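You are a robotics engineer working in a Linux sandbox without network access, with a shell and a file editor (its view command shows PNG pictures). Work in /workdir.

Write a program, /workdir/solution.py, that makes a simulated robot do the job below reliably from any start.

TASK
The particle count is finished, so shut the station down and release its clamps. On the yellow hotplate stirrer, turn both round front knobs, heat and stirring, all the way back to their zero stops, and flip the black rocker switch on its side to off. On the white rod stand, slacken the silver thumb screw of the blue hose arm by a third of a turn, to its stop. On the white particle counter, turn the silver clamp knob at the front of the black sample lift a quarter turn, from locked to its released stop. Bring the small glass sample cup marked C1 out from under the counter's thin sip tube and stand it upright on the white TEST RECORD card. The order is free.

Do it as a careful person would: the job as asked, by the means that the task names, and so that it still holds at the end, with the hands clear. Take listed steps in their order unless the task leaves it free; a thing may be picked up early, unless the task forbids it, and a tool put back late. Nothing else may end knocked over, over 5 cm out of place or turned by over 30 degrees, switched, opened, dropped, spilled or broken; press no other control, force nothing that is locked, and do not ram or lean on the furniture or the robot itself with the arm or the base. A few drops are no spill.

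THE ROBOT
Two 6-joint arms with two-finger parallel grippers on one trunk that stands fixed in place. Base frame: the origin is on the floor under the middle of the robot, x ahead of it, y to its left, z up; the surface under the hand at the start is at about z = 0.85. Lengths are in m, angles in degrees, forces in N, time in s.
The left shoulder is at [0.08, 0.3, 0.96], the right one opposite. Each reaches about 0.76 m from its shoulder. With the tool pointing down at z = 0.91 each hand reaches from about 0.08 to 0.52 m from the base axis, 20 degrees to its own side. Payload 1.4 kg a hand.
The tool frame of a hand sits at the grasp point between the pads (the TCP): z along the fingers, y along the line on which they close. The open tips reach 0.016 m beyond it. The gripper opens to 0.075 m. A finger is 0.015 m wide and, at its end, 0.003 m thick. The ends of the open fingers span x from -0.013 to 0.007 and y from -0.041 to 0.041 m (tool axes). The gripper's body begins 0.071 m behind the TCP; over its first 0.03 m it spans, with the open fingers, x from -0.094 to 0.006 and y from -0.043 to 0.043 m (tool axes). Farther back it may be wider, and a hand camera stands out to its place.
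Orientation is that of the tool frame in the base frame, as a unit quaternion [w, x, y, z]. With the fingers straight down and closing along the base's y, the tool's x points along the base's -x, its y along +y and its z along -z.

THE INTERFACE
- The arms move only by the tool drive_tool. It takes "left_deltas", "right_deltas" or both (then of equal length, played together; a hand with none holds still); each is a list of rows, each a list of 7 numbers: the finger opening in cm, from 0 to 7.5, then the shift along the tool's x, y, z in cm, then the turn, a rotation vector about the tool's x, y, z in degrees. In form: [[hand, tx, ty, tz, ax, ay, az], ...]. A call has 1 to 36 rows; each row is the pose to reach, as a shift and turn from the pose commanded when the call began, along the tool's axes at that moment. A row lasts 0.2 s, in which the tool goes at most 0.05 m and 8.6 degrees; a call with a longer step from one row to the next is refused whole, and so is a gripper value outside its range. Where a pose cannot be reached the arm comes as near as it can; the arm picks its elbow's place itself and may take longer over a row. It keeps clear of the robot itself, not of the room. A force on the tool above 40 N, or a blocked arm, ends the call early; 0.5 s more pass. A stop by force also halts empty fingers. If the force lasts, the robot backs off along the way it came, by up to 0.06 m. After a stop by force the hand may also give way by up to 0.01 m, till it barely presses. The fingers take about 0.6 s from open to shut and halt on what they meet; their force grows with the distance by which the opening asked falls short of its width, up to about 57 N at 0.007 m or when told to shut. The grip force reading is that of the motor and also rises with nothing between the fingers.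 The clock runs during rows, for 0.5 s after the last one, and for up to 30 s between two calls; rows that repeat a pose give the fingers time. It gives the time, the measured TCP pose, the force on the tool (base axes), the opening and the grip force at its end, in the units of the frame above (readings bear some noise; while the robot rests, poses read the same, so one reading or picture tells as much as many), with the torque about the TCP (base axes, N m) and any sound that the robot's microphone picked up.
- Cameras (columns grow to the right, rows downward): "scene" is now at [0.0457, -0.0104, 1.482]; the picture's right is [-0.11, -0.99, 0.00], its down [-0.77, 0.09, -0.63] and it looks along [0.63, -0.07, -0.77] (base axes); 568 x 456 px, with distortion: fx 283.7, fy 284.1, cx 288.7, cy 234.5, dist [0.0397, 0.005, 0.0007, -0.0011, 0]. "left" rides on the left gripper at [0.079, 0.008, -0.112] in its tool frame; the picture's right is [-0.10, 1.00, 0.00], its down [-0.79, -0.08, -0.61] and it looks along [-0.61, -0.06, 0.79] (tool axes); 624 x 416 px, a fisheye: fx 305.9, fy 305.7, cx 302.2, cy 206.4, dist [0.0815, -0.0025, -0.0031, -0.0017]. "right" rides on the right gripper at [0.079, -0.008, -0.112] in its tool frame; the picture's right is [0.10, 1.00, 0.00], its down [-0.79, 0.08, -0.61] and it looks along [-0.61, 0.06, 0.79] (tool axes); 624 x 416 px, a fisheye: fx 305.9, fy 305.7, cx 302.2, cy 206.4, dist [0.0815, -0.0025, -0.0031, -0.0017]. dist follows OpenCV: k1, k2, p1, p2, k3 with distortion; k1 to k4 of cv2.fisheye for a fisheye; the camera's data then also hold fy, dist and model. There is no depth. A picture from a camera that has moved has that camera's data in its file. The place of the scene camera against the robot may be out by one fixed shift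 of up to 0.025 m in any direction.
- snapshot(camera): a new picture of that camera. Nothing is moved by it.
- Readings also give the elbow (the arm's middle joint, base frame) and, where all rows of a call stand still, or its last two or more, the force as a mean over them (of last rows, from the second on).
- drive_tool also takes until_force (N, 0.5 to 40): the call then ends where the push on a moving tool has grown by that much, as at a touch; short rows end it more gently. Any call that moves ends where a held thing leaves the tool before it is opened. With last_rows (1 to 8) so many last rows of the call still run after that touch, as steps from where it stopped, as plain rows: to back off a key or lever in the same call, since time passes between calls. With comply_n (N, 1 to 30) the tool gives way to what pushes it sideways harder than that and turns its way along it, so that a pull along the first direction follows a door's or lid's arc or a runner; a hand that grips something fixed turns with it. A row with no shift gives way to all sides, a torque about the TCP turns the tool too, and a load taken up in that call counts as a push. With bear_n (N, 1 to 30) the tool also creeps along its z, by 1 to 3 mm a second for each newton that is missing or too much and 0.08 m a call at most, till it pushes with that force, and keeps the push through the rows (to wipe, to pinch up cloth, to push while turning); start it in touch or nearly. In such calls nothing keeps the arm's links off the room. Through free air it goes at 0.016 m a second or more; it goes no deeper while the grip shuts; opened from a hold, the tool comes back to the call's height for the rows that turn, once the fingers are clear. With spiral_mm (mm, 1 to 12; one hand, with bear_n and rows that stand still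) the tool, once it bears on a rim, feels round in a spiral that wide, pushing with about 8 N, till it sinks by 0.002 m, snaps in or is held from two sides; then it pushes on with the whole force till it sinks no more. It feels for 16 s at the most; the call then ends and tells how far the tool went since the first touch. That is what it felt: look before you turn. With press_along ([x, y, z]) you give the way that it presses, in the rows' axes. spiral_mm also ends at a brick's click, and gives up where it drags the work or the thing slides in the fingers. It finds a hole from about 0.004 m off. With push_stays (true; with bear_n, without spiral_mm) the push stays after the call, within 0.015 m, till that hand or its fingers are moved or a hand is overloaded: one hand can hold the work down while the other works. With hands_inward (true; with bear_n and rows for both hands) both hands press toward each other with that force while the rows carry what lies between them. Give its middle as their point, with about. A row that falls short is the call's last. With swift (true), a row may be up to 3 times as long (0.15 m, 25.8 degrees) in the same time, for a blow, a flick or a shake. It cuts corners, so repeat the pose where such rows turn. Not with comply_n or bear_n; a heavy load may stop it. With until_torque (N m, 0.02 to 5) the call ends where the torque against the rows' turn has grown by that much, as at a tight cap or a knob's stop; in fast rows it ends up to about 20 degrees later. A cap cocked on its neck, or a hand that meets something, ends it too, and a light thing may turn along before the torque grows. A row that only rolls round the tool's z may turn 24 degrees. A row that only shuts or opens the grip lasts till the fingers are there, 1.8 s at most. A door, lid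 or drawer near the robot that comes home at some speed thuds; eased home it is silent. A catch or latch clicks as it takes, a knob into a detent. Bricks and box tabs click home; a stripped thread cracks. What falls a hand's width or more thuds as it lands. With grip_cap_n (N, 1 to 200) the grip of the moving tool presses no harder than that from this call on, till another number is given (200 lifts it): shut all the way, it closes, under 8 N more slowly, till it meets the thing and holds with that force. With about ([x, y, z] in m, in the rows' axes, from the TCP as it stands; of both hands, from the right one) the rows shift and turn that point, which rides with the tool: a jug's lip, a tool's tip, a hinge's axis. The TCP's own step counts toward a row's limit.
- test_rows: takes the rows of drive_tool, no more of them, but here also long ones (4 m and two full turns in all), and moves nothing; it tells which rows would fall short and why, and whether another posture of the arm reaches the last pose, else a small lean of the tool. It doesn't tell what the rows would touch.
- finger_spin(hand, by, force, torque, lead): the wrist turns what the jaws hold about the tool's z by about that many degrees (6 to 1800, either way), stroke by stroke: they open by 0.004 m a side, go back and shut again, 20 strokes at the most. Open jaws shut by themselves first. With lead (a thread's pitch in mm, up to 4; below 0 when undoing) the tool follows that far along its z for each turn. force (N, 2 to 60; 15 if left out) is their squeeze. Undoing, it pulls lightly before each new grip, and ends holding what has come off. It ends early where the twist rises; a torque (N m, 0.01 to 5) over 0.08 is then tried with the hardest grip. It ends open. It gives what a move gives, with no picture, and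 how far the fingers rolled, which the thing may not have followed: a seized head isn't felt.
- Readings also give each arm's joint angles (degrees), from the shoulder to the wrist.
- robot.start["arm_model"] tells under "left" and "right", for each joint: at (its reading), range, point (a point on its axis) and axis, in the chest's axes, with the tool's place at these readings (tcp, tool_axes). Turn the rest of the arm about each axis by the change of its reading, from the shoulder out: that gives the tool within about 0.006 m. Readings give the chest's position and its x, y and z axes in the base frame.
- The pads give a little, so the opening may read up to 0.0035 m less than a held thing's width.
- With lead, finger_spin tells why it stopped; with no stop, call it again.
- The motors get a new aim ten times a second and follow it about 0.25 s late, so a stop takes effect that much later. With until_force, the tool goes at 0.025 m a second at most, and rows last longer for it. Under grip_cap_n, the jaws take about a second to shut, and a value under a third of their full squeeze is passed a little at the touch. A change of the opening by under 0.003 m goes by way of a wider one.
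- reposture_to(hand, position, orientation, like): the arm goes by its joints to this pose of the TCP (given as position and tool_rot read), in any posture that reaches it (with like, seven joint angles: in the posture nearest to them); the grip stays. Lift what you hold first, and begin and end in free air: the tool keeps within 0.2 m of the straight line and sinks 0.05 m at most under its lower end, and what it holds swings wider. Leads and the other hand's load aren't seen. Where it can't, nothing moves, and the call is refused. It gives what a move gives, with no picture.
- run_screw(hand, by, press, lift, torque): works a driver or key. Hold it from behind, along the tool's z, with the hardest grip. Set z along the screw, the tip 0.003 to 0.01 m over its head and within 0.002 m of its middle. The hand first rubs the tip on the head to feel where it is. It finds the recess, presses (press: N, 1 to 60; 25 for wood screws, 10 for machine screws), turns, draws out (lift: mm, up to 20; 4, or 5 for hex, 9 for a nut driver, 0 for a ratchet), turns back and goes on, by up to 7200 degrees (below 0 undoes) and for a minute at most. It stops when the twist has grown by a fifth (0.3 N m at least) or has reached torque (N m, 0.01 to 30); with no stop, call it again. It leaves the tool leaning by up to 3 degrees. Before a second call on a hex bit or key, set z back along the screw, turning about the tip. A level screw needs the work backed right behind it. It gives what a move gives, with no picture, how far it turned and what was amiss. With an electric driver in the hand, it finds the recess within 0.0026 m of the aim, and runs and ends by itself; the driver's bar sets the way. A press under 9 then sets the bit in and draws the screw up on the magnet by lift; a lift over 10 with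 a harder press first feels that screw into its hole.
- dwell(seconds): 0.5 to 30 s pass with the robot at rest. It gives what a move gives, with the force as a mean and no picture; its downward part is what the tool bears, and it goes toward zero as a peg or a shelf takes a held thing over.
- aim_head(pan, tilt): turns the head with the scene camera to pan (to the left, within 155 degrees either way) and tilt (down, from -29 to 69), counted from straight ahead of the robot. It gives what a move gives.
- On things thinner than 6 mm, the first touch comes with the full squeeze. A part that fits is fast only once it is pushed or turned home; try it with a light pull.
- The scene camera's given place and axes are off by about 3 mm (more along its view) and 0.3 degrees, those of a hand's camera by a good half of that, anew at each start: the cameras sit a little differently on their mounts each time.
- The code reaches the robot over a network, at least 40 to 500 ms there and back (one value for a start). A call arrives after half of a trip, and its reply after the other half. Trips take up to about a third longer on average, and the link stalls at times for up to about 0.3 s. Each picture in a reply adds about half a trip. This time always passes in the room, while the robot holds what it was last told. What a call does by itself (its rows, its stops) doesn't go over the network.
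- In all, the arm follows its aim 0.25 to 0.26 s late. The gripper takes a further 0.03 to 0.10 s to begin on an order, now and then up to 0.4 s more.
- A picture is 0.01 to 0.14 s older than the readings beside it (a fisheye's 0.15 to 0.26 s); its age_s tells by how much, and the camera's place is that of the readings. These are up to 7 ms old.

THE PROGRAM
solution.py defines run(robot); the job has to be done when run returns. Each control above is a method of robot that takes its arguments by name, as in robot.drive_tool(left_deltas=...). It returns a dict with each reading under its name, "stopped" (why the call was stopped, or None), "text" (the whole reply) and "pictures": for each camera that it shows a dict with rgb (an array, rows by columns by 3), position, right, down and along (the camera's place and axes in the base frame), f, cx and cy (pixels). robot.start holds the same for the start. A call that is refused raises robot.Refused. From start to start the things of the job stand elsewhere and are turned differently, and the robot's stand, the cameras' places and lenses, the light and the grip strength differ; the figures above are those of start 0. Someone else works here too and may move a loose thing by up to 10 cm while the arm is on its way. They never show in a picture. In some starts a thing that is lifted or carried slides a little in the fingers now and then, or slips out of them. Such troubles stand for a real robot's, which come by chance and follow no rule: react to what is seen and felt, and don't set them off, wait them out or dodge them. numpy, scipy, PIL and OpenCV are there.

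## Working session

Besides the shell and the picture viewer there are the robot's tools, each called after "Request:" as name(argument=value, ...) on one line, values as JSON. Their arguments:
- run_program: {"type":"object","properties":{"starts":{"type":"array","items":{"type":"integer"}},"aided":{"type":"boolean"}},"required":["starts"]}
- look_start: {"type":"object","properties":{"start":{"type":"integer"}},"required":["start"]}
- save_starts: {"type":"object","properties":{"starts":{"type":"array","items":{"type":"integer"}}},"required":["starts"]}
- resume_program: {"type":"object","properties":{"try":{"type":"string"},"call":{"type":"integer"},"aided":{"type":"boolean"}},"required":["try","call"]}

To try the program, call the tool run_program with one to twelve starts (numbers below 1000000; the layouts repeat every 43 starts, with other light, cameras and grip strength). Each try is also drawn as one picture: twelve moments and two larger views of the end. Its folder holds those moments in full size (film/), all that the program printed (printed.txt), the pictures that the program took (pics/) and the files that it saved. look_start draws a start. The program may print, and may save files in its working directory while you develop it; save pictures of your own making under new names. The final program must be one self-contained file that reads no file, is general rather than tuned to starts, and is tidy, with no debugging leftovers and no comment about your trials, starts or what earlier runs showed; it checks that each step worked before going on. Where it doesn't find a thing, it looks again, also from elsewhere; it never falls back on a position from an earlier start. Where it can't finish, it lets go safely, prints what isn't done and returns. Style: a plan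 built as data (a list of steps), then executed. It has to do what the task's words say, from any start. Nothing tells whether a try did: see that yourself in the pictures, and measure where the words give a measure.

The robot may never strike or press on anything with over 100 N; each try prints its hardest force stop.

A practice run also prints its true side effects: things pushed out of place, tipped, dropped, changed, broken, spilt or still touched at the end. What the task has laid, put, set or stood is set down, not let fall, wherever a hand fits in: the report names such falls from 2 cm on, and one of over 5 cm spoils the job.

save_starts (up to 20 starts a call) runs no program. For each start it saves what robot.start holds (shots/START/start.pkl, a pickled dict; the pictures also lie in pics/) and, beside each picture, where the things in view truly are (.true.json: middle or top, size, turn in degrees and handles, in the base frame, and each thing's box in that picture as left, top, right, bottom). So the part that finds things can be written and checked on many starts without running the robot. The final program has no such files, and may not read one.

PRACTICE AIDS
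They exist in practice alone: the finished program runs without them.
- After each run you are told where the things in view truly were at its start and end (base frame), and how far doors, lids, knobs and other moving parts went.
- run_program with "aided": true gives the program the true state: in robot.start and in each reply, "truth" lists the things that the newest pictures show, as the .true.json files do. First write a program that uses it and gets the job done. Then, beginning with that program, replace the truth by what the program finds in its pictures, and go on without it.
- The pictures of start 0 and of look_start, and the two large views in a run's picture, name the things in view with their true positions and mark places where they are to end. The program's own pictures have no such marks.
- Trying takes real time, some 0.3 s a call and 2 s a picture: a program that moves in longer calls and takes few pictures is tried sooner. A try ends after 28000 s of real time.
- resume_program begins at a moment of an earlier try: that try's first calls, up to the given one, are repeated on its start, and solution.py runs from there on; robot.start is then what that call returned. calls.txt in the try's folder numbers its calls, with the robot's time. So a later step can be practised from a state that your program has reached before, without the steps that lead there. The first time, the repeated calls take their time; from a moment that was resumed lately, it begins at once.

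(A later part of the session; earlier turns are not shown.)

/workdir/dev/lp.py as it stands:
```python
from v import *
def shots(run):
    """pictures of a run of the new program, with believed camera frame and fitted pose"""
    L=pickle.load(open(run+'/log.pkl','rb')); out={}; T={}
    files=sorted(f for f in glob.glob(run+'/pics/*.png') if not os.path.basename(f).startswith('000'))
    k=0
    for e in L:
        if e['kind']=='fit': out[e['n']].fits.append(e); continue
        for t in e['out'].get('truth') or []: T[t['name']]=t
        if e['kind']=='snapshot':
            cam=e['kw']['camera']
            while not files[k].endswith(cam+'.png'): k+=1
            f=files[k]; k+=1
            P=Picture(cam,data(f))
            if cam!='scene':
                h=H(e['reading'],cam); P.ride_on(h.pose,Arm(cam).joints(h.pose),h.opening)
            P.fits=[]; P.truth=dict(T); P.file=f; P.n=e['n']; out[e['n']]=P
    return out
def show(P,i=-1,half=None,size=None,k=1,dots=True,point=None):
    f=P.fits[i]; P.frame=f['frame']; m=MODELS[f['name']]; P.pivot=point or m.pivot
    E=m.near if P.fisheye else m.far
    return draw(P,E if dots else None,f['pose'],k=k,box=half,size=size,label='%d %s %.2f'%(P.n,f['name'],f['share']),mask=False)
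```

```bash
cd /workdir && cat src/z_run.py src/g_cell.py src/e_hand.py
```

```text
# ---------------------------------------------------------------- the job

@dataclass
class Step:
    """One part of the job. The rest is given up if a vital one fails."""
    title: str
    action: callable
    arguments: tuple = ()
    vital: bool = False


PLAN = [
    Step("find the devices", survey, vital=True),
    Step("turn the heat knob to zero", zero_knob, (HEAT_KNOB,)),
    Step("turn the stirring knob to zero", zero_knob, (STIR_KNOB,)),
    Step("switch the hotplate off", switch_off),
    Step("slacken the thumb screw", slacken_screw),
    Step("stand the cup on the card", move_cup),
    Step("release the lift clamp", release_clamp),
    Step("see that the cup still stands on the card", move_cup),
    Step("clear the hands", clear_hands),
]
TRIES = 6


def attempt(cell, step):
    """Carry out a step, trying again after trouble; tells whether it is done."""
    for _ in range(TRIES):
        try:
            step.action(cell, *step.arguments)
            return True
        except (Trouble, np.linalg.LinAlgError) as trouble:
            reason = trouble
    print(f"Not done: {step.title} ({reason})")
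    return False


def run(robot):
    cell = Cell(robot)
    for index, step in enumerate(PLAN):
        if not attempt(cell, step) and step.vital:
            print("Not begun: " + "; ".join(later.title for later in PLAN[index + 1:]))
            return
# ---------------------------------------------------------------- the robot and its looking

# How far outward the arms are parked, and how the head is turned from its first pan and tilt.
OVERVIEWS = [(25, 0, 0), (-30, 0, 0), (25, 25, -6), (25, -25, -6), (25, 0, -20), (-30, 55, -6), (-30, -55, -6)]
CUP_SPREAD = standing(0.016, 0.1, height=0.0015)
CARD_SPREAD = standing(0.018, 1.5)


class Cell:
    """The robot, its latest readings, and what it believes about the things."""

    def __init__(self, robot):
        self.robot = robot
        self.reading = robot.start
        self.first_gaze = self.gaze = tuple(robot.start["head pan, tilt"])
        self.belief = Belief()
        self.hands = [Hand(self, side) for side in SIDES]
        self.working = None
        self.screw_turned = 0.0

    def call(self, control, **arguments):
        try:
            self.reading = getattr(self.robot, control)(**arguments)
        except self.robot.Refused as refusal:
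            raise Trouble(f"{control} was refused: {refusal}") from refusal

    def pose(self, name):
        return self.belief.pose(name)

    def solids(self, without=None):
        """Everything known that an arm has to keep clear of."""
        solids = [BENCH, TRUNK]
        for name in self.belief.origin:
            pose = self.pose(name)
            solids += [solid.placed(pose) for solid in SOLIDS[name] if solid.name != without]
            if name == "stand":
                solids.append(STAND_FOOT.placed(on_bench(*pose[:2, 3], heading(pose))))
        return solids

    def use(self, hand):
        """Let a hand work next; the other one is parked first."""
        for other in self.hands:
            if other is not hand:
                other.park()
        self.working = hand

    def picture(self, hand=None):
        """A picture from a hand's camera, or else from the head's."""
        camera = hand.side if hand else "scene"
        self.call("dwell", seconds=0.5)
        picture = Picture(camera, self.robot.snapshot(camera=camera)["pictures"][camera])
        if hand:
            picture.ride_on(hand.reported, hand.joints, hand.read("opening"))
        self.belief.take_in(picture)
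        for other in self.hands:
            if other is not hand:
                centres, radii = other.arm.balls(other.joints, other.read("opening"))
                picture.hide_balls(centres[0], radii)
        return picture

    def overviews(self):
        """One head picture after another, with the arms and the head placed anew for each."""
        for outward, pan, tilt in OVERVIEWS:
            for hand in self.hands:
                hand.park(outward)
            gaze = self.first_gaze[0] + pan, self.first_gaze[1] + tilt
            if gaze != self.gaze:
                self.call("aim_head", pan=gaze[0], tilt=gaze[1])
                self.belief.blur(self.belief.part["scene"], 0.3 * HEAD_SPREAD)
                self.gaze = gaze
            yield self.picture()

    def cup_spots(self, middle, reach):
        """Poses spread over the platform and the bench, at which to look for the cup."""
        counter = self.pose("counter")
        steps = 0.07 * np.arange(-(reach // 0.07), reach // 0.07 + 1)
        return np.array([counter @ shift(-0.007, y, PLATFORM_Z) for y in (0.06, 0.12)] + [
            on_bench(middle[0] + x, middle[1] + y, heading(counter)) @ shift(0, 0, CARD_THICKNESS / 2)
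            for x, y in product(steps, steps)])

    def makes_out(self, picture, name):
        """Whether a picture shows a thing where it was, or not far off; the belief learns from it."""
        belief = self.belief
        if name == "card":
            x, y, yaw = grid(*[(-0.09, 0, 0.09)] * 2, np.arange(0, 360, 9))
            spots = self.pose(name) @ shift(np.c_[x, y, 0 * x]) @ turn(Z, yaw)
            return (belief.search(picture, name, [self.pose(name)], standing(0.008, 3))
                    or belief.search(picture, name, spots, CARD_SPREAD))
        if name != "cup":
            return belief.observe(picture, name) or belief.observe(picture, name, doubt=1.0)
        middle = self.pose(name if name in belief.origin else "counter")[:3, 3]
        return belief.search(picture, name, self.cup_spots(middle, 0.15), CUP_SPREAD)

    def measure(self, hand, name):
        """Measure a thing with a hand's camera, from where the hand is."""
        picture = self.picture(hand)
        if not self.makes_out(picture, name):
            raise Trouble(f"the {name} is not to be seen from the {hand.side} hand")
        hand.has_seen.add(name)
        return picture

    def inspect(self, name, read=None, hands=None):
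        """Measure a thing from one place after another, until that and `read(picture)` succeed."""
        views = [(cost + 10 * (hand is not self.working), hand, T) for hand in hands or self.hands
                 for cost, T in plan_views(self, hand, self.viewpoint(name), SIGHTS[name])]
        reason = "it is out of reach"
        for _, hand, T in sorted(views, key=lambda view: view[0])[:2 if name == "card" else 4]:
            try:
                self.use(hand)
                hand.grip = FULL_OPENING
                hand.go_to(T)
                picture = self.measure(hand, name)
                return read(picture) if read else None
            except Trouble as trouble:
                reason = trouble
        raise Trouble(f"no good look at the {name}: {reason}")

    def viewpoint(self, name):
        """The frame from which a thing is looked at; the card has no front of its own."""
        pose = self.pose(name)
        return on_bench(*pose[:2, 3], heading(self.pose("counter"))) if name == "card" else pose

    def prepared(self, name, plan, *arguments):
        """A plan for one of the hands, made after that hand has had a look at the thing."""
        choice = plan(self, self.hands, *arguments)
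        if name not in choice.hand.has_seen:
            self.inspect(name, hands=[choice.hand])
            choice = plan(self, [choice.hand], *arguments)
        self.use(choice.hand)
        return choice


# ---------------------------------------------------------------- moving an arm

FOLDED = np.array([[-30.0, 125.0, 60.0], [-10.0, 100.0, 60.0], [-30.0, 105.0, 30.0]])
ROWS_PER_CALL = 32
MOST_NUDGES = 10
# Degrees by which the joints give way to one N m.
SOFTNESS = np.array([0.7, 0.7, 0.7, 1.4, 5.7, 5.7])


def drag(q):
    """Friction leaves each joint this many degrees behind its command, in the way it last moved.
    The shoulder's grows with the weight that it holds out."""
    slants = np.radians(np.cumsum(q[..., 1:4], -1) - [0, FOREARM_BEND, 0])
    load = np.maximum(np.sin(slants) @ [0.43, 0.28, 0.13], 0.3)
    return np.array([0.22, 0.15, 0.42, 0.25, 0.2, 0.15]) + load[..., None] * np.eye(6)[1]


def joint_line(start, end, step):
    count = int(np.abs(end - start).max() / step) + 1
    return start + np.linspace(0, 1, count + 1)[:, None] * (end - start)


def find_route(arm, start, end, opening, solids, wanted_gap):
    """Postures between which straight joint moves keep the arm clear; None if there are none."""
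    gaps = np.minimum(wanted_gap, arm.clearance([start, end], opening, solids) - 0.003)

    def retreats(q):
        poses = [shift(0, 0, up) @ drawn_back(arm.tool(q), back)
                 for up, back in ((0, 0.06), (0.06, 0), (0.06, 0.08), (0.14, 0.08))]
        found = np.r_[arm.joints(poses), [[q[0], *fold, 0, q[5] * k] for fold in FOLDED for k in (1, 0)]]
        return [q] + list(found[joint_room(found) > 0])

    def clear(a, b):
        line = joint_line(a, b, 3.0)
        from_ends = [np.abs(line - q).max(1) for q in (start, end)]
        need = np.min([gap + 0.0006 * np.maximum(far - 6, 0) for gap, far in zip(gaps, from_ends)], axis=0)
        return (arm.clearance(line, opening, solids) >= np.minimum(need, wanted_gap)).all()

    outs = [q for q in retreats(start) if clear(start, q)]
    ins = [q for q in retreats(end) if clear(q, end)]
    routes = [np.array([start, a, b, end]) for a in outs for b in ins]
    for route in sorted(routes, key=lambda r: np.linalg.norm(np.diff(r, axis=0), axis=1).sum()):
        if clear(route[1], route[2]):
            return [b for a, b in zip(route, route[1:]) if np.any(a != b)]


class Hand:
    """One arm. Poses are those believed true; postures are joint angles as the motors have them.

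    `target` is the posture in which the arm is expected to rest under the present command.
    """

    def __init__(self, cell, side):
        self.cell, self.side = cell, side
        self.motors = Arm(side)
        self.target = self.joints
        self.way = np.zeros(6)
        self.grip = FULL_OPENING
        self.has_seen = set()

    def read(self, name):
        return self.cell.reading[f"{self.side}_{name}"]

    @property
    def arm(self):
        return self.cell.belief.arm(self.side)

    @property
    def reported(self):
        w, x, y, z = self.read("tool_rot")
        return shift(self.read("position")) @ turn(Rotation.from_quat([x, y, z, w]).as_rotvec(degrees=True))

    @property
    def joints(self):
        return self.motors.joints(self.reported)

    @property
    def pose(self):
        return self.arm.tool(self.joints)

    @property
    def aim(self):
        return self.arm.tool(self.target)

    @property
    def lag(self):
        """Where the tool is, seen from where it is aimed (base axes)."""
        return self.pose[:3, 3] - self.aim[:3, 3]

    @property
    def levers(self):
        """How far the tool goes for one degree of each joint."""
        return (self.arm.tool(self.joints + 0.01 * np.eye(6)) - self.pose)[:, :3, 3] / 0.01

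    def holds(self, width):
        return abs(self.read("opening") - width) < 0.006

    def command(self, postures, **options):
        """One call that takes the motors' command from the first posture through the others."""
        poses = self.motors.tool(postures)
        steps = inverse(poses[0]) @ poses[1:]
        rows = np.c_[np.full(len(steps), 100 * self.grip), 100 * steps[:, :3, 3], rotvec(steps)]
        self.cell.call("drive_tool", **{f"{self.side}_deltas": rows.tolist()}, **options)
        if self.cell.reading["stopped"]:
            self.target, self.way = self.joints, np.zeros(6)
            raise Trouble(f"the {self.side} arm stopped: {self.cell.reading['stopped']}")

    def move(self, postures, **options):
        """Drive through postures, leading each joint by its friction."""
        for first in range(0, len(postures), ROWS_PER_CALL):
            q = np.array([self.target, *postures[first:first + ROWS_PER_CALL]])
            ways = [self.way]
            for step in np.diff(q, axis=0):
                ways.append(np.clip(ways[-1] + step / 0.12, -1, 1))
            self.command(q + drag(q) * ways, **options)
            self.target, self.way = q[-1], ways[-1]

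    def glide(self, T, step=0.015):
        postures = self.arm.joints([*between(self.aim, T, step), T])
        if joint_room(postures[-1]) < -2:
            raise Trouble(f"the {self.side} arm does not reach so far")
        self.move(postures)

    def swing_to(self, angle, step):
        """Turn the whole arm about its base, to this angle of its first joint."""
        self.move(joint_line(self.target, np.r_[angle, self.target[1:]], step))

    def trim(self, point, tolerance):
        """Nudge the tool to a point. The nudges are damped, since joints that work against
        each other at full stretch would throw it up or down by their friction."""
        tolerance *= max(60 / self.joints[2], 1)
        for count in range(MOST_NUDGES):
            q = self.target = self.joints
            levers, miss = self.levers, point - self.pose[:3, 3]
            nudge = levers @ np.linalg.solve(levers.T @ levers + 0.004 ** 2 * np.eye(3), miss)
            if np.linalg.norm(nudge @ levers) < tolerance * (1 + count / MOST_NUDGES):
                break
            self.command(q + np.outer([0, 0.5, 1], nudge))
            self.way = np.clip(self.way + (q + nudge - self.joints) / drag(q), -1, 1)
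            self.target = self.joints
        if np.linalg.norm(point - self.pose[:3, 3]) > tolerance + 0.005:
            raise Trouble(f"the {self.side} arm does not get to its place")

    def settle(self, T, step=0.015, tolerance=0.0014):
        """Go to T in free air, and take out what the soft joints leave over."""
        self.target = self.joints
        self.glide(T, step)
        self.trim(T[:3, 3], tolerance)

    def travel(self, end):
        """Go to a posture round everything that is known; by a wide berth until the hand's
        camera has shown where the hand truly is."""
        q = self.target = self.joints
        for gap in (0.03, 0.015) if self.has_seen else (0.06, 0.04):
            route = find_route(self.arm, q, end, self.grip, self.cell.solids(), gap)
            if route is not None:
                break
        else:
            raise Trouble(f"there is no clear way for the {self.side} arm")
        postures = []
        for stop in route:
            line = joint_line(q, stop, 0.5)
            steps = inverse(self.motors.tool(line[:-1])) @ self.motors.tool(line[1:])
            rows = np.cumsum(np.maximum(np.linalg.norm(steps[:, :3, 3], axis=1) / 0.028,
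                                        np.linalg.norm(rotvec(steps), axis=1) / 5.3))
            marks = np.linspace(0, rows[-1], int(rows[-1]) + 2)[1:-1]
            postures += [*line[1:][np.searchsorted(rows, marks)], stop, stop]
            q = stop
        self.move(postures)
        self.target = self.joints

    def go_to(self, T):
        self.travel(self.arm.joints(T))

    def park(self, outward=25.0):
        posture = np.array([outward if self.side == "left" else -outward, -48, 128, 50, 0, 0])
        if np.abs(self.joints - posture).max() > 5:
            self.travel(posture)

    def squeeze(self, force):
        self.grip = 0.0
        self.move([self.target] * 6, grip_cap_n=force)

    def push(self, force):
        """Push for a moment on what the tool touches (force in base axes); returns its pose meanwhile."""
        before, self.target = self.target, self.target + SOFTNESS * np.degrees(self.levers @ force)
        self.command(np.linspace(before, self.target, 9) + drag(before) * self.way)
        pose = self.pose
        self.relax()
        return pose

    def lower_until_it_rests(self, expected_z, step=0.003):
        """Lower what the hand holds until it stops following; the tool should be at about
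        `expected_z` then."""
        while self.aim[2, 3] > expected_z - 0.03:
            before = self.pose[2, 3]
            self.glide(shift(0, 0, -step) @ self.aim)
            stalled = before - self.pose[2, 3] < 0.4 * step
            if stalled and (self.pose[2, 3] < expected_z + 0.003 or self.lag[2] > 0.006):
                return
        raise Trouble("what the hand holds finds no rest")

    def relax(self):
        """Bring the command to where the arm is, so that it strains neither way."""
        with suppress(Trouble):
            self.command(np.linspace(self.target + drag(self.target) * self.way, self.joints, 5))
        self.target, self.way = self.joints, np.zeros(6)

    def let_go(self, widest):
        """Take the load off the arm, open the fingers and draw straight back."""
        self.relax()
        self.grip = min(widest, self.read("opening") + 0.024)
        for _ in range(4):
            with suppress(Trouble):
                self.move([self.target] * 3)
            if self.read("opening") > self.grip - 0.004:
                break
        self.target = self.joints
        postures = self.arm.joints(between(self.aim, drawn_back(self.aim, 0.07), 0.012))
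        self.move(postures[np.minimum.accumulate(joint_room(postures)) > -2])
```

```bash
cd /workdir && python - <<'E'
from PIL import Image
ps=[('2189','058_left','103_left'),('2190','082_left','136_left'),('2191','071_left','152_left'),('2192','064_left','103_left')]
W=Image.new('RGB',(624*2,416*2))
for i,(s,a,b) in enumerate(ps):
    W.paste(Image.open(f'runs/036_start{s}/pics/{b}.png').convert('RGB'),((i%2)*624,(i//2)*416))
W.save('view/a.png')
im=Image.open('runs/036_start2191/pics/115_left.png');im.save('view/b.png')
E
```

```text
(no output)
```

View /workdir/view/a.png

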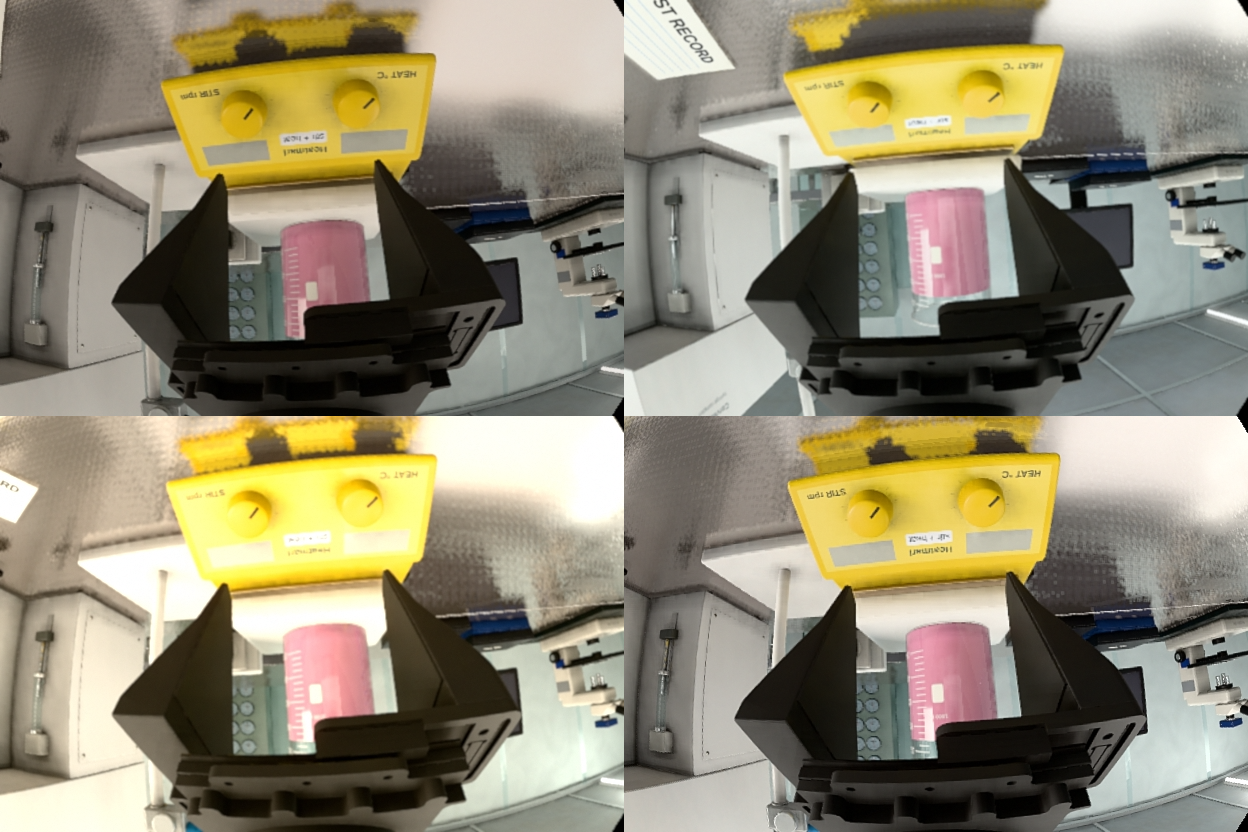

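```bash
cd /workdir && python - <<'E'
from PIL import Image
ps=[('2191','067_left'),('2191','071_left'),('2191','115_left'),('2191','119_left')]
W=Image.new('RGB',(624*2,416*2))
for i,(s,b) in enumerate(ps):
    W.paste(Image.open(f'runs/036_start{s}/pics/{b}.png').convert('RGB'),((i%2)*624,(i//2)*416))
W.save('view/a.png')
E
cat src/d4_read.py; cat src/d3_belief.py
```

```text
# ---------------------------------------------------------------- reading pictures

# For each device: the hues of a striking part, where that part is, and its area in view.
LANDMARKS = {"hotplate": ((38, 68), (0.035, 0, 0.045), 0.022),
             "stand": ((12, 38), (0.025, 0.145, 0.324), 0.0003),
             "counter": ((42, 75), (-0.016, -0.004, 0.294), 0.0006)}


def landmark_guesses(picture, name):
    """For each patch in a head picture that may be a device's landmark: poses for the device."""
    (low, high), point, area = LANDMARKS[name]
    hue, saturation, value = cv2.split(cv2.cvtColor(picture.rgb / 255, cv2.COLOR_RGB2HSV))
    mask = picture.free * ((low < hue) & (hue < high) & (saturation > 0.45) & (value > 0.35))
    _, _, stats, centres = cv2.connectedComponentsWithStats(mask)
    places = picture.at_height(centres[1:], BENCH_Z + point[2])
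    depths = carry(inverse(picture.frame), places)[:, 2]
    misfits = np.abs(np.log(stats[1:, cv2.CC_STAT_AREA] * (depths / picture.focal[0]) ** 2 / area))
    misfits[(depths < 0) | (np.hypot(*places.T[:2]) > 1.2)] = np.inf
    return [shift(places[k]) @ turn(Z, np.degrees(np.arctan2(places[k, 1], places[k, 0]))
                                    + np.arange(-72, 73, 9)) @ shift(-np.array(point))
            for k in np.argsort(misfits)[:3] if misfits[k] < 2]


def brightness(picture, frame, points):
    """Brightness of the picture at points given in `frame`; None unless they are in plain view."""
    pixels = picture.project(carry(frame, points))
    if picture.shows(pixels).mean() > 0.97:
        return picture.sample(picture.rgb[..., :2].mean(-1), pixels)


def pointer_angle(picture, hotplate, dial):
    """How far a hotplate knob is from zero, by the direction of the dark line on its top."""
    points = np.transpose(grid(*[np.linspace(-0.012, 0.012, 61)] * 2))
    points = points[np.hypot(*points.T) < 0.012]
    top = hotplate @ dial.frame @ shift(0, 0, -0.0067) @ turn(Y, 180)
    light = brightness(picture, top, np.c_[points, np.zeros(len(points))])
    if light is None:
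        raise Trouble(f"the {dial.name} is hidden")
    dark = 1 - light / np.median(light)
    weights = np.maximum(dark - 0.55 * dark.max(), 0)
    middle = np.average(points, axis=0, weights=weights + 1e-12)
    variances, axes = np.linalg.eigh(np.cov(points.T, aweights=weights + 1e-12))
    way = axes[:, 1] * np.sign(axes[:, 1] @ middle)
    if dark.max() < 0.15 or variances[0] > 0.3 * variances[1] or way @ unit(middle) < 0.95:
        raise Trouble(f"the pointer of the {dial.name} cannot be made out")
    way += unit(middle)
    return 135 - np.degrees(np.arctan2(way[1], way[0]))


def displays_lit(picture, hotplate):
    """Whether the hotplate's displays show figures."""
    (low, high), (inner, outer) = DISPLAY
    x, y = grid(np.linspace(low + 0.004, high - 0.004, 12), np.linspace(inner + 0.004, outer - 0.004, 48))
    lights = [brightness(picture, hotplate @ PANEL, np.c_[x, sign * y, 0 * x]) for sign in (1, -1)]
    contrasts = [1 - np.percentile(light, 4) / np.percentile(light, 70)
                 for light in lights if light is not None]
    if not contrasts:
        raise Trouble("the displays are hidden")
    return max(contrasts) > 0.25


def star_angle(picture, counter, expected):
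    """The turn of the clamp knob; of those that look alike, the nearest to the expected one."""
    angles = expected + np.arange(-36, 36, 2)
    supports = np.array([agreement(picture, star_edges(angle), counter)[0] for angle in angles])
    phase = np.angle(np.sum(supports ** 3 * np.exp(1j * np.radians(5 * (angles - expected)))))
    return expected + np.degrees(phase) / 5


# ---------------------------------------------------------------- what is believed about robot and things

# Standard deviations (m, degrees). The last six of an arm or of the head are play, which
# changes from picture to picture.
ARM_SPREAD = np.r_[0.008, 0.005, 0.004, [0.4] * 3, 0.5, 0.8, 0.8, 3, 2, 3, [0.0013] * 3, [0.45] * 3]
HEAD_SPREAD = np.r_[[0.012] * 3, [0.4] * 3, [0.002] * 3, [0.15] * 3]
LEAST_SUPPORT = 22


def standing(across, yaw, height=0.001):
    """Standard deviations of the pose of a thing that stands upright."""
    return np.array([across, across, height, 0.15, 0.15, yaw])


class Belief:
    """A Kalman filter over the errors of the arms and of the head, and the poses of the things."""

    def __init__(self):
        self.spreads = {"left": ARM_SPREAD, "right": ARM_SPREAD, "scene": HEAD_SPREAD,
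                        **{name: standing(0.012, 3) for name in MODELS}}
        ends = np.cumsum([len(spread) for spread in self.spreads.values()])
        self.part = {name: np.arange(end - len(spread), end)
                     for (name, spread), end in zip(self.spreads.items(), ends)}
        self.mean = np.zeros(ends[-1])
        self.covariance = np.diag(np.concatenate(list(self.spreads.values())) ** 2)
        self.origin = {}
        self.posture = {}
        self.star_turned = 0.0

    def arm(self, side):
        return Arm(side, self.mean[self.part[side]])

    def pose(self, name, mean=None):
        mean = self.mean if mean is None else mean
        return moved(self.origin[name], MODELS[name].pivot, mean[self.part[name]])

    def camera(self, picture, mean):
        errors = mean[self.part[picture.camera]]
        if picture.camera in SIDES:
            return Arm(picture.camera, errors).tool(picture.joints) @ picture.mount
        return moved(picture.reported, 0 * X, errors[:6] + errors[6:])

    def blur(self, indices, spread, keep=1.0):
        self.mean[indices] *= keep
        self.covariance[indices] *= keep
        self.covariance[:, indices] *= keep
        self.covariance[indices, indices] += np.square(spread)

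    def put(self, name, pose, spread):
        """Start afresh with a thing, from a guess at its pose."""
        self.origin[name] = pose
        self.blur(self.part[name], spread, keep=0.0)

    def lower(self, name, distance, spread):
        """A thing has sunk by about this much."""
        self.origin[name] = shift(0, 0, -distance) @ self.origin[name]
        self.blur(self.part[name][2:3], spread)

    def take_in(self, picture):
        """Allow for the play that has changed since this camera's last picture."""
        keep = 0.0
        if picture.camera in SIDES:
            before = self.posture.get(picture.camera, picture.joints)
            keep = 0.75 * np.exp(-np.linalg.norm(picture.joints - before) / 25)
            self.posture[picture.camera] = picture.joints
        self.blur(self.part[picture.camera][-6:],
                  self.spreads[picture.camera][-6:] * np.sqrt(1 - keep ** 2), keep)
        picture.frame = self.camera(picture, self.mean)

    def apparent_step(self, picture, name, mean):
        """How far from its expected pose a thing would seem to be if `mean` were true, and
        how that changes with the state."""
        pivot, expected = MODELS[name].pivot, self.pose(name)

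        def step(state):
            T = picture.frame @ inverse(self.camera(picture, state)) @ self.pose(name, state)
            return np.r_[carry(T, pivot) - carry(expected, pivot), rotvec(T @ inverse(expected))]

        here, slopes = step(mean), np.zeros((6, len(mean)))
        for k in np.r_[self.part[picture.camera], self.part[name]]:
            slopes[:, k] = (step(mean + 1e-5 * np.eye(len(mean))[k]) - here) / 1e-5
        return here, slopes

    def fit(self, picture, name, guesses=None):
        """Fit a thing within what is unknown about it; None where it is not made out."""
        model = MODELS[name]
        edges, share = (model.near, model.near_share) if picture.fisheye else (model.far, model.far_share)
        if name == "counter":
            edges = np.r_[edges, star_edges(self.star_turned)]
        slopes = self.apparent_step(picture, name, self.mean)[1]
        fit = fit_edges(picture, edges, model.pivot, self.pose(name) if guesses is None else guesses,
                        slopes @ self.covariance @ slopes.T)
        return fit if fit.share > share and fit.support > LEAST_SUPPORT else None

    def update(self, picture, name, fit):
        mean = self.mean
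        for _ in range(3):
            step, slopes = self.apparent_step(picture, name, mean)
            expected = slopes @ self.covariance @ slopes.T
            gain = self.covariance @ slopes.T @ inverse(expected)
            mean = self.mean + gain @ (fit.step - step + slopes @ (mean - self.mean))
        self.covariance -= gain @ (expected - fit.covariance) @ gain.T
        self.covariance = (self.covariance + self.covariance.T) / 2
        self.mean = mean
        picture.frame = self.camera(picture, mean)

    def observe(self, picture, name, doubt=0.0):
        """Learn from a thing in a picture, if it is made out there. `doubt` widens the search."""
        before = self.covariance.copy()
        for part in (picture.camera, name):
            self.blur(self.part[part], doubt * self.spreads[part])
        fit = self.fit(picture, name)
        if fit:
            self.update(picture, name, fit)
        else:
            self.covariance = before
        return fit

    def search(self, picture, name, guesses, spread):
        """As observe(), for a thing that may be anywhere near any of the guesses."""
        before = self.mean.copy(), self.covariance.copy(), dict(self.origin)
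        self.put(name, guesses[len(guesses) // 2], spread)
        fit = self.fit(picture, name, guesses)
        if fit:
            self.put(name, moved(fit.guess, MODELS[name].pivot, fit.step * [1, 1, 0, 0, 0, 1]), 2 * spread)
            fit = self.observe(picture, name)
        if not fit:
            self.mean, self.covariance, self.origin = before
        return fit
```

View /workdir/view/a.png

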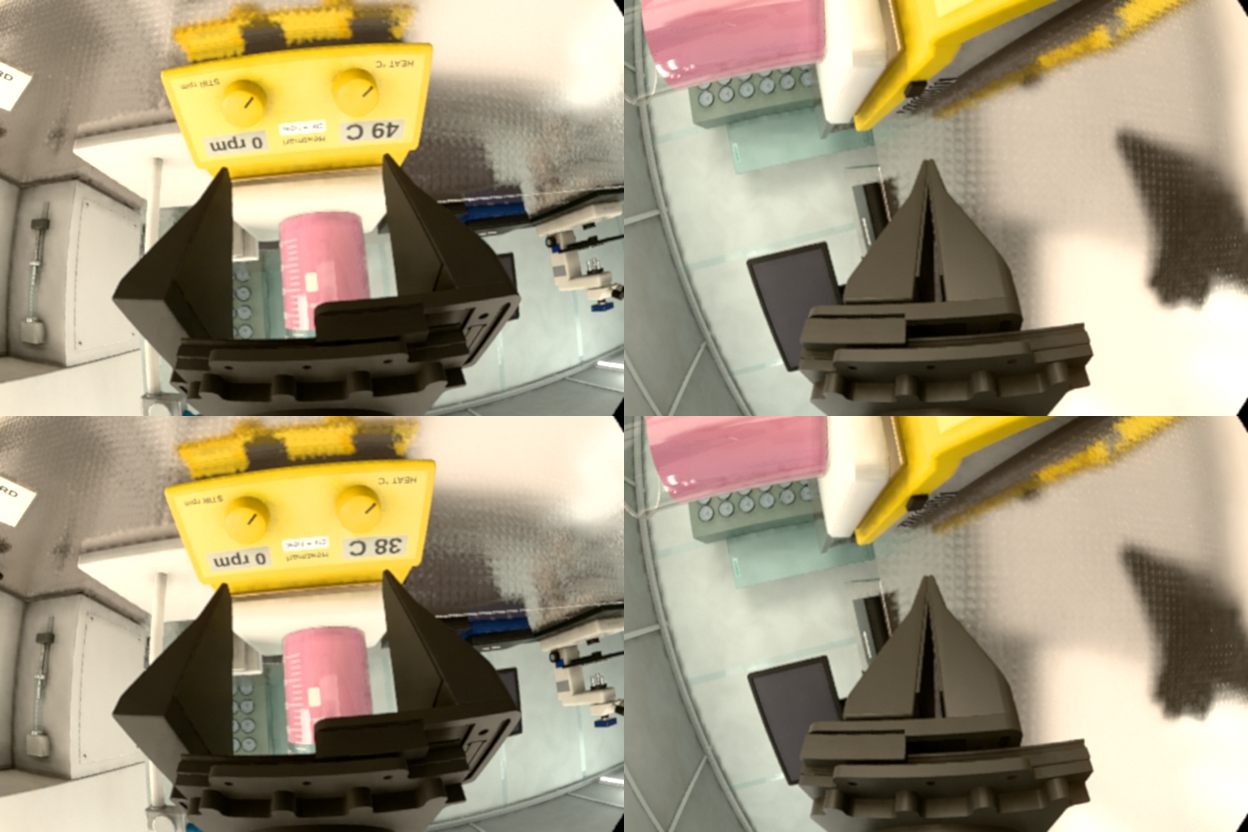

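```bash
cd /workdir && cat dev/spy.py dev/tp.py dev/t14.py dev/mk.sh; ls runs | cut -c1-3 | uniq -c | tr '\n' ' '
```

```text
# ---- development logging
import pickle, traceback, time
LOG = []
TRUTH = {}
def _where(n=4):
    return '>'.join(x.name for x in traceback.extract_stack()[:-2] if x.filename == __file__ and x.name not in ('run', 'attempt', 'move', 'follow', 'call', 'g', '<genexpr>', '<lambda>', '_obs', '_follow', '_say', 'command', '_where'))[-60:]
class Spy:
    def __init__(s, r): s.r = r; s.start = r.start; s.Refused = r.Refused; s.n = 0; s.last = r.start
    def __getattr__(s, k):
        f = getattr(s.r, k)
        def g(**kw):
            out = f(**kw); s.n += 1
            for t in out.get('truth') or []: TRUTH[t['name']] = t
            e = dict(kind=k, n=s.n, kw=kw, out={a: b for a, b in out.items() if a != 'pictures'}, where=_where())
            if k == 'snapshot': e['reading'] = s.last
            else: s.last = e['out']
            if out.get('stopped'): print('STOPPED', s.n, out['stopped'])
            for l in out.get('text', '').split('\n'):
                if 'sound' in l or 'heard' in l or 'short' in l: print('  !', s.n, l)
            LOG.append(e); return out
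        return g
def _say(self, point=None):
    print('%3d %6.1f %s %-40s lag %s rot %s el %.0f op %.1f F %s z %.4f' % (self.cell.robot.n, self.cell.reading['time'], self.side[0], _where()[-40:], np.round(1000 * (self.lag if point is None else self.pose[:3, 3] - point), 1), np.round(rotvec(inverse(self.aim) @ self.pose), 1), self.joints[2], 1000 * self.read('opening'), self.read('wrist_force'), self.pose[2, 3]))
_m0, _t0 = Hand.move, Hand.trim
def _follow(self, postures, **kw):
    _m0(self, postures, **kw); _say(self)
def _obs(self, point, tolerance):
    n = self.cell.robot.n
    try: _t0(self, point, tolerance)
    finally:
        if self.cell.robot.n > n: print('    trimmed x%d' % (self.cell.robot.n - n), np.round(1000 * (self.pose[:3, 3] - point), 1))
Hand.move, Hand.trim = _follow, _obs
_fe0 = fit_edges
def fit_edges(picture, edges, pivot, guesses, covariance):
    t = time.process_time(); f = _fe0(picture, edges, pivot, guesses, covariance)
    name = [n for n, m in MODELS.items() if m.pivot == pivot][0]; m = MODELS[name]
    ok = f.share > (m.near_share if picture.fisheye else m.far_share) and f.support > LEAST_SUPPORT
    print('%3d   FIT %s %s %s %.2f %3.0f m2 %.1f step %s n %d %.1fs' % (SPY.n, picture.camera, name, 'ok' if ok else 'BAD', f.share, f.support, f.step @ inverse(covariance) @ f.step, np.round(f.step * [1000, 1000, 1000, 1, 1, 1], 1), len(np.reshape(guesses, (-1, 4, 4))), time.process_time() - t))
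    LOG.append(dict(kind='fit', n=SPY.n, name=name, ok=ok, frame=picture.frame, pose=moved(f.guess, pivot, f.step), share=f.share, support=f.support, covariance=covariance, guesses=guesses, star=CELL.belief.star_turned, camera=picture.camera))
    return f
def _wrap(name):
    f0 = globals()[name]
    def g(*a, **k):
        t = time.process_time(); r = f0(*a, **k)
        if isinstance(r, Stroke): d = '%s %.0f lean %.0f' % (r.hand.side, r.degrees, np.degrees(np.arccos(r.grasp[2, 2])))
        elif isinstance(r, Press): d = '%s %s' % (r.hand.side, np.round(r.touch[:3, 2], 2))
        elif isinstance(r, Haul): d = '%s %s op %.3f card %s cup in C %s' % (r.hand.side, np.round(r.grasp[:3, 2], 2), r.opening, r.to_card, np.round(carry(inverse(CELL.pose('counter')), CELL.pose('cup')[:3, 3]), 3))
        elif name == 'turn_dial': d = '%s %.1f %s' % (a[1].name, r[0], r[1])
        elif name == 'cup_is_on_card': d = '%s %s' % (r, np.round(1000 * carry(inverse(CELL.pose('card')), CELL.pose('cup')[:3, 3]), 1))
        elif name == 'tap': d = '%s(%s)' % (r, TRUTH.get('stirrer power switch', {}).get('now'))
        else: d = r
        print('%3d   RES %s %s %.1fs' % (SPY.n, name, d, time.process_time() - t)); return r
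    globals()[name] = g
for _n in ('pointer_angle', 'displays_lit', 'star_angle', 'turn_dial', 'plan_stroke', 'plan_press', 'tap', 'plan_haul', 'cup_is_on_card'): _wrap(_n)
def _ti(self, *a):
    Exception.__init__(self, *a); print('%3d   TROUBLE %s @ %s' % (SPY.n, a[0], _where()))
Trouble.__init__ = _ti
_ci = Cell.__init__
def _cell(self, robot):
    global CELL
    CELL = self; _ci(self, robot)
Cell.__init__ = _cell
_run = run
def run(robot):
    global SPY
    SPY = Spy(robot); LOG.clear()
    try:
        _run(SPY); CELL.picture()
        for side in SIDES: print('ARM', side, np.round(CELL.belief.mean[CELL.belief.part[side]][:12] * np.r_[[1000] * 3, [1] * 9], 1))
    finally: pickle.dump(LOG, open('log.pkl', 'wb')); print(' ' * 2500)
from v import *
import sys
for run in sys.argv[1:]:
    L=[e for e in pickle.load(open(run+'/log.pkl','rb')) if e['kind']=='drive_tool']
    print(run); side='right' if 'right_deltas' in [e for e in L if 'push' in e['where']][0]['kw'] else 'left'; A=Arm(side)
    T={t['name']:t for e in L for t in e['out'].get('truth') or []}
    a,b=np.array(T['heat knob']['centre']),np.array(T['stirring knob']['centre']); y=unit(a-b); R=np.c_[np.cross(y,Z),y,Z]
    for i,e in enumerate(L):
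        if 'push' in e['where'] and 'push' not in L[i-1]['where']:
            P=[H(x['out'],side).pose for x in L[i-3:i+3]]; p=[np.round(1000*(x[:3,3]-P[0][:3,3])@R,1) for x in P]
            sw=[t['now'] for x in L[i:i+3] for t in x['out']['truth'] if 'switch' in t['name']]
            print(e['n'],'relax',p[1],'in',p[2],'push',p[3],'off',p[4],'dq',np.round(A.joints(P[3])-A.joints(P[2]),1),sw)
from lp import *
ims=[]
for run in ('038_start2151','038_start431','034_start134'):
    S=shots('runs/'+run)
    ns=[n for n,P in S.items() if P.fisheye and P.fits and P.fits[0]['name']=='hotplate']
    bad=[n for n in ns if not S[n].fits[0]['ok']][0]; prev=ns[ns.index(bad)-1]
    for n in (prev,bad):
        P=S[n]; f=P.fits[0]; P.frame=f['frame']; pose=np.reshape(f['guesses'],(4,4))
        im=draw(P,None,pose,k=1,label='%s %d'%(run,n),mask=True)
        E=MODELS['hotplate'].near
        for p in P.project(carry(f['pose'] if f['ok'] else pose,E['point'])): cv2.circle(im,tuple(int(a) for a in p),1,(0,255,0),-1)
        ims.append(im)
tile(ims,2)
cd /workdir; cat src/*.py > solution.py; python -m pyflakes solution.py 2>/dev/null; [ "$1" = clean ] || cat dev/spy.py >> solution.py; python -c "import solution"; rm -rf __pycache__; wc -l solution.py
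      1 003       1 005       1 006       1 007       1 008       4 009       1 010       4 011       2 012       1 013       1 014       1 015       1 016       1 017       4 018       4 019       1 020       1 021       6 022       1 023       1 024       1 025       1 026       1 027       8 028       8 029       8 030      12 031       6 032       8 033       2 034       6 035      12 036       3 037       3 038 
```

```bash
cd /workdir && cat src/c_things.py | head -120; cat src/d2_models.py
```

```text
# ---------------------------------------------------------------- the things
# Each thing has a frame on the bench, with x from its front to its back. The
# hotplate's lies between its knobs, the stand's under its thumb screw (and it
# sinks with the hose arm), the counter's under the column of the sample lift.

PANEL = shift(0, 0, 0.043) @ turn(Y, -27.3)
# The rear end of the rocker switch, and the way that the rocker faces once it is off.
SWITCH_BUTTON, ROCKER_FACING = np.array([0.1385, 0.106, 0.052]), turn(Z, -13)[:3, 1]
CUP_RADIUS, CUP_HEIGHT = 0.0285, 0.036
CARD_HALF, CARD_THICKNESS = np.array([0.0635, 0.038]), 0.002
PLATFORM = box("platform", (-0.033, 0.021), (0.030, 0.140), (0, 0.024), 0.015)
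PLATFORM_Z = 0.024
SCREW_Z, HOSE_ARM_DROP = 0.302, 0.068


@dataclass
class Dial:
    """A round control. Its frame lies where it is gripped, with z along its axis, inward."""
    name: str
    device: str
    frame: np.ndarray
    width: float
    travel: float
    squeeze: float
    leans: tuple


KNOB_LEANS = (0, -10, 10, -20, 20, -30, -38)
HEAT_KNOB = Dial("heat knob", "hotplate", PANEL @ shift(0, 0.042, 0.012) @ turn(Y, 180),
                 width=0.0345, travel=270, squeeze=20, leans=KNOB_LEANS)
STIR_KNOB = Dial("stirring knob", "hotplate", PANEL @ shift(0, -0.042, 0.012) @ turn(Y, 180),
                 width=0.0345, travel=270, squeeze=20, leans=KNOB_LEANS)
THUMB_SCREW = Dial("thumb screw", "stand", shift(-0.015, 0, SCREW_Z) @ aim(0),
                   width=0.0247, travel=120, squeeze=28, leans=KNOB_LEANS)
CLAMP_KNOB = Dial("clamp knob", "counter", shift(-0.044, 0, 0.052) @ aim(0),
                  width=0.04, travel=90, squeeze=20, leans=(22, 26, 30, 34, 38, 44))

BENCH = box("bench", (-2, 2), (-2, 2), (0, BENCH_Z))
TRUNK = box("trunk", (-0.1, 0.06), (-0.1, 0.1), (0, 1.6), 0.04)
STAND_FOOT = box("foot", (-0.0375, 0.2075), (-0.115, 0.035), (0, 0.024))
SOLIDS = {
    "hotplate": [
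        box("panel", (-0.032, 0.07), (-0.102, 0.102), (-0.02, 0), frame=PANEL),
        box("housing", (0.055, 0.33), (-0.102, 0.102), (0, 0.068)),
        box("plate", (0.1, 0.3), (-0.093, 0.093), (0, 0.1)),
        post("beaker", 0.174, 0.009, (0.1, 0.26), 0.058),
        post("heat knob", 0, 0.042, (0, 0.018), 0.0172, PANEL),
        post("stirring knob", 0, -0.042, (0, 0.018), 0.0172, PANEL)],
    "stand": [
        post("rod", 0.011, -0.02, (0, 0.8), 0.007),
        box("boss", (0, 0.024), (-0.033, 0.015), (0.291, 0.319)),
        box("hose", (0.006, 0.03), (0.015, 0.16), (0.295, 0.35)),
        post("thumb screw", 0, 0, (-0.004, 0.004), 0.0124, THUMB_SCREW.frame)],
    "counter": [
        PLATFORM,
        post("column", 0.007, 0, (0, 0.3), 0.0186),
        box("head", (-0.015, 0.385), (-0.039, 0.196), (0.282, 0.445)),
        box("body", (0.1, 0.385), (-0.039, 0.196), (0, 0.3)),
        box("body", (0.04, 0.2), (-0.039, 0.086), (0, 0.3)),
        post("tube", -0.007, 0.1, (0.067, 0.13), 0.002),
        box("tube", (-0.005, 0.002), (0.075, 0.099), (0.13, 0.2), 0.002),
        box("tube", (-0.003, 0.005), (0.056, 0.08), (0.2, 0.3), 0.002),
        box("keyboard", (-0.15, 0.04), (-0.57, -0.104), (0, 0.037)),
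        box("monitor", (0.08, 0.3), (-0.75, -0.19), (0, 0.45)),
        post("clamp knob", 0, 0, (-0.007, 0.007), 0.0205, CLAMP_KNOB.frame)],
    "cup": [post("cup", 0, 0, (0, CUP_HEIGHT), CUP_RADIUS)],
    "card": [],
}


@dataclass
class Sight:
    """How to look at a thing: the fingers aim at `point` from `back` away, pitched down so far."""
    point: tuple
    pitch: float
    back: float


SIGHTS = {
    "hotplate": Sight((0.01, 0, 0.05), pitch=66, back=0.115),
    "stand": Sight((-0.015, 0.02, SCREW_Z), pitch=12, back=0.12),
    "counter": Sight((-0.035, 0.04, 0.05), pitch=45, back=0.11),
    "cup": Sight((0, 0, 0.03), pitch=52, back=0.12),
    "card": Sight((0, 0, 0), pitch=80, back=0.11),
}


# ---------------------------------------------------------------- edge models of the things

DISPLAY = (0.0284, 0.0492), (0.0299, 0.0849)
KNOB_TOP = 0.0165


def mm(*corners):
    return np.array(corners) / 1000


def mirrored(edges):
    """The same edges on the other side of y = 0."""
    edges = edges.copy()
    edges["point"] *= [1, -1, 1]
    edges["along"] *= [-1, 1, -1]
    edges["facing"] *= [1, -1, 1]
    return edges


def hotplate_edges():
    yellow = dict(channel=WARMTH, sign=1, step=0.008)
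    marks = dict(channel=WARMTH, sign=-1, facing=[Z], frame=PANEL)
    knob = dict(facing=[Z], frame=PANEL @ shift(0, 0.042, 0), weight=0.6)
    side = np.r_[
        edge(mm((62, 97, -3), (-28, 97, -3)), facing=[Z, -Y], radius=0.0044, frame=PANEL, **yellow),
        edge(mm((325, 100.5, 41), (88, 100.5, 41), (62.5, 100.5, 47.7)), facing=[Y], **yellow),
        edge(mm((20, 100.5, 35.4), (-15, 100.5, 22.3)), facing=[Y], **yellow),
        edge(mm((110, 90.5, 64), (300, 90.5, 64)), facing=[Z, Y], weight=0.6, **yellow),
        edge(rectangle(*DISPLAY), **marks),
        edge(ring(0.0152, KNOB_TOP), **knob),
        edge(ring(0.0175, 0.001), **knob)]
    switch = shift(0.127, 0.105, 0.0515) @ turn(X, -90)
    return np.r_[
        side, mirrored(side),
        edge(mm((-29, 95, -5.7), (-29, -95, -5.7)), facing=[Z], radius=0.0044, frame=PANEL, **yellow),
        edge(mm((103, -85, 64), (103, 85, 64)), facing=[Z], **yellow),
        edge(rectangle((0.0245, 0.0362), (-0.0192, 0.0192)), **marks),
        edge(rectangle((-0.0107, 0.0107), (-0.0052, 0.0052)), WARMTH, -1, [Z], step=0.002, frame=switch)]


def stand_edges(rod_sign=0):
    screw = shift(0, 0, SCREW_Z) @ turn(Y, -90)
    hose = mm((13, 20, 316), (15.8, 55, 327), (21.8, 92, 340.4), (23.7, 106, 342.3), (26, 122, 339.7))
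    return np.r_[
        rod(mm((10.6, -20, 215), (10.6, -20, 284)), 0.0072, sign=rod_sign),
        rod(mm((10.6, -20, 326), (10.6, -20, 410)), 0.0072, sign=rod_sign),
        edge(ring(0.0117, 0.019), step=0.002, frame=screw),
        edge(rectangle((-0.008, 0.0155), (-0.032, 0.0136), -0.001), step=0.003, frame=screw),
        rod(hose, 0.0058, WARMTH, -1, step=0.004),
        rod(mm((26.3, 137.1, 332.1), (25.6, 141.9, 326.2)), 0.0072, WARMTH, 1, step=0.002),
        rod(mm((25, 145.9, 321.2), (24, 153.1, 312.3)), 0.0041, WARMTH, 1, step=0.002)]


def stand_outline():
    """The stand as the head camera makes it out."""
    return np.r_[
        stand_edges(rod_sign=1)[::2],
        rod(mm((10.6, -20, 40), (10.6, -20, 215)), 0.0072, sign=1, step=0.012),
        rod(mm((10.6, -20, 410), (10.6, -20, 600)), 0.0072, sign=1, step=0.012),
        edge(rectangle((-0.0375, 0.2075), (-0.115, 0.035), 0.024), step=0.015)]


def star_edges(turned):
    """The five lobes of the clamp knob, after it has been turned so far anticlockwise."""
    lobes = 0.0172 + 0.0027 * np.cos(5 * np.radians(np.linspace(0, 360, 121)))
    face = shift(-0.0516, 0, 0.052) @ turn(Y, -90) @ turn(Z, turned - 90)
    return edge(ring(lobes), step=0.002, frame=face)


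def counter_edges():
    back = ring(0.0128, 0.0235, 0, 90) + (0.0216, 0.1407, 0)
    front = ring(0.0128, 0.0196, 90, 180) + (-0.0366, 0.1407, 0)
    return np.r_[
        edge([(0.0344, 0.03, 0.0235), *back, (-0.0366, 0.1535, 0.0235)], sign=-1, facing=[Z]),
        edge([*front, (-0.0494, 0.03, 0.0196)], sign=-1, facing=[-X]),
        rod(mm((7.2, 0.4, 36), (7.2, 0.4, 68)), 0.0186, sign=-1, step=0.004),
        edge(ring(0.0179, 0.0704, 250, 110) + (0.0072, 0.0004, 0), sign=-1, facing=[-X], step=0.003),
        rod(mm((5.8, 0.4, 78), (5.8, 0.4, 270)), 0.0131, step=0.01),
        rod(mm((-7.3, 99, 69), (-7.5, 101.9, 115)), 0.0013, sign=1, step=0.006),
        edge(mm((-15.7, 190, 282.4), (-15.7, -35, 282.4)), sign=1, step=0.012),
        edge(mm((-15.7, -40.4, 285), (-15.7, -40.4, 440)), step=0.012),
        edge(rectangle((0.2828, 0.3058), (-0.0282, 0.0207)), WARMTH, 1,
             frame=shift(-0.0157, 0, 0) @ turn(Y, -90))]


def counter_outline():
    """The counter as the head camera makes it out."""
    return np.r_[
        counter_edges(),
        edge(rectangle((-0.0157, 0.325), (-0.0404, 0.196), 0.445), step=0.018),
        edge(mm((-15.7, 196, 285), (-15.7, 196, 440)), step=0.012)]


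def cup_edges():
    return np.r_[rod(ring(0.0272, 0.0355), 0.0011, sign=1),
                 rod(ring(0.0263, 0.0021), 0.0015, sign=1, weight=0.7),
                 rod(mm((0, 0, 4), (0, 0, 33)), 0.0284, step=0.003)]


def card_edges():
    border = edge(rectangle(*np.outer(CARD_HALF, (-1, 1)), CARD_THICKNESS), sign=1, step=0.007)
    lines = [rod(mm((-55, y, 2), (55, y, 2)), 0.0003, sign=-1, step=0.012)
             for y in (8.7, 0.4, -7.9, -16.2, -24.5)]
    letters = [rod(mm((x, 17, 2), (x, 25.5, 2)), 0.0011, sign=-1, step=0.003)
               for x in (-45.3, -39.3, -18.5, -9, 1, 31.3, 41.3)]
    title = rod(mm((-48, 21.1, 2), (48, 21.1, 2)), 0.0045, sign=-1, step=0.006)
    return np.concatenate([border, *lines, *letters, title])


@dataclass
class Model:
    """The point about which a thing is fitted; its edges, and the least share of them that
    counts as seeing it, for a hand camera (near) and for the head camera (far)."""
    pivot: tuple
    near: np.ndarray
    near_share: float
    far: np.ndarray = None
    far_share: float = None


MODELS = {
    "hotplate": Model((0.02, 0, 0.05), hotplate_edges(), 0.22, hotplate_edges(), 0.33),
    "stand": Model((-0.015, 0, SCREW_Z), stand_edges(), 0.3, stand_outline(), 0.45),
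    "counter": Model((-0.044, 0, 0.052), counter_edges(), 0.3, counter_outline(), 0.38),
    "cup": Model((0, 0, 0.02), cup_edges(), 0.35, cup_edges(), 0.6),
    "card": Model((0, 0, 0), card_edges(), 0.3),
}
```

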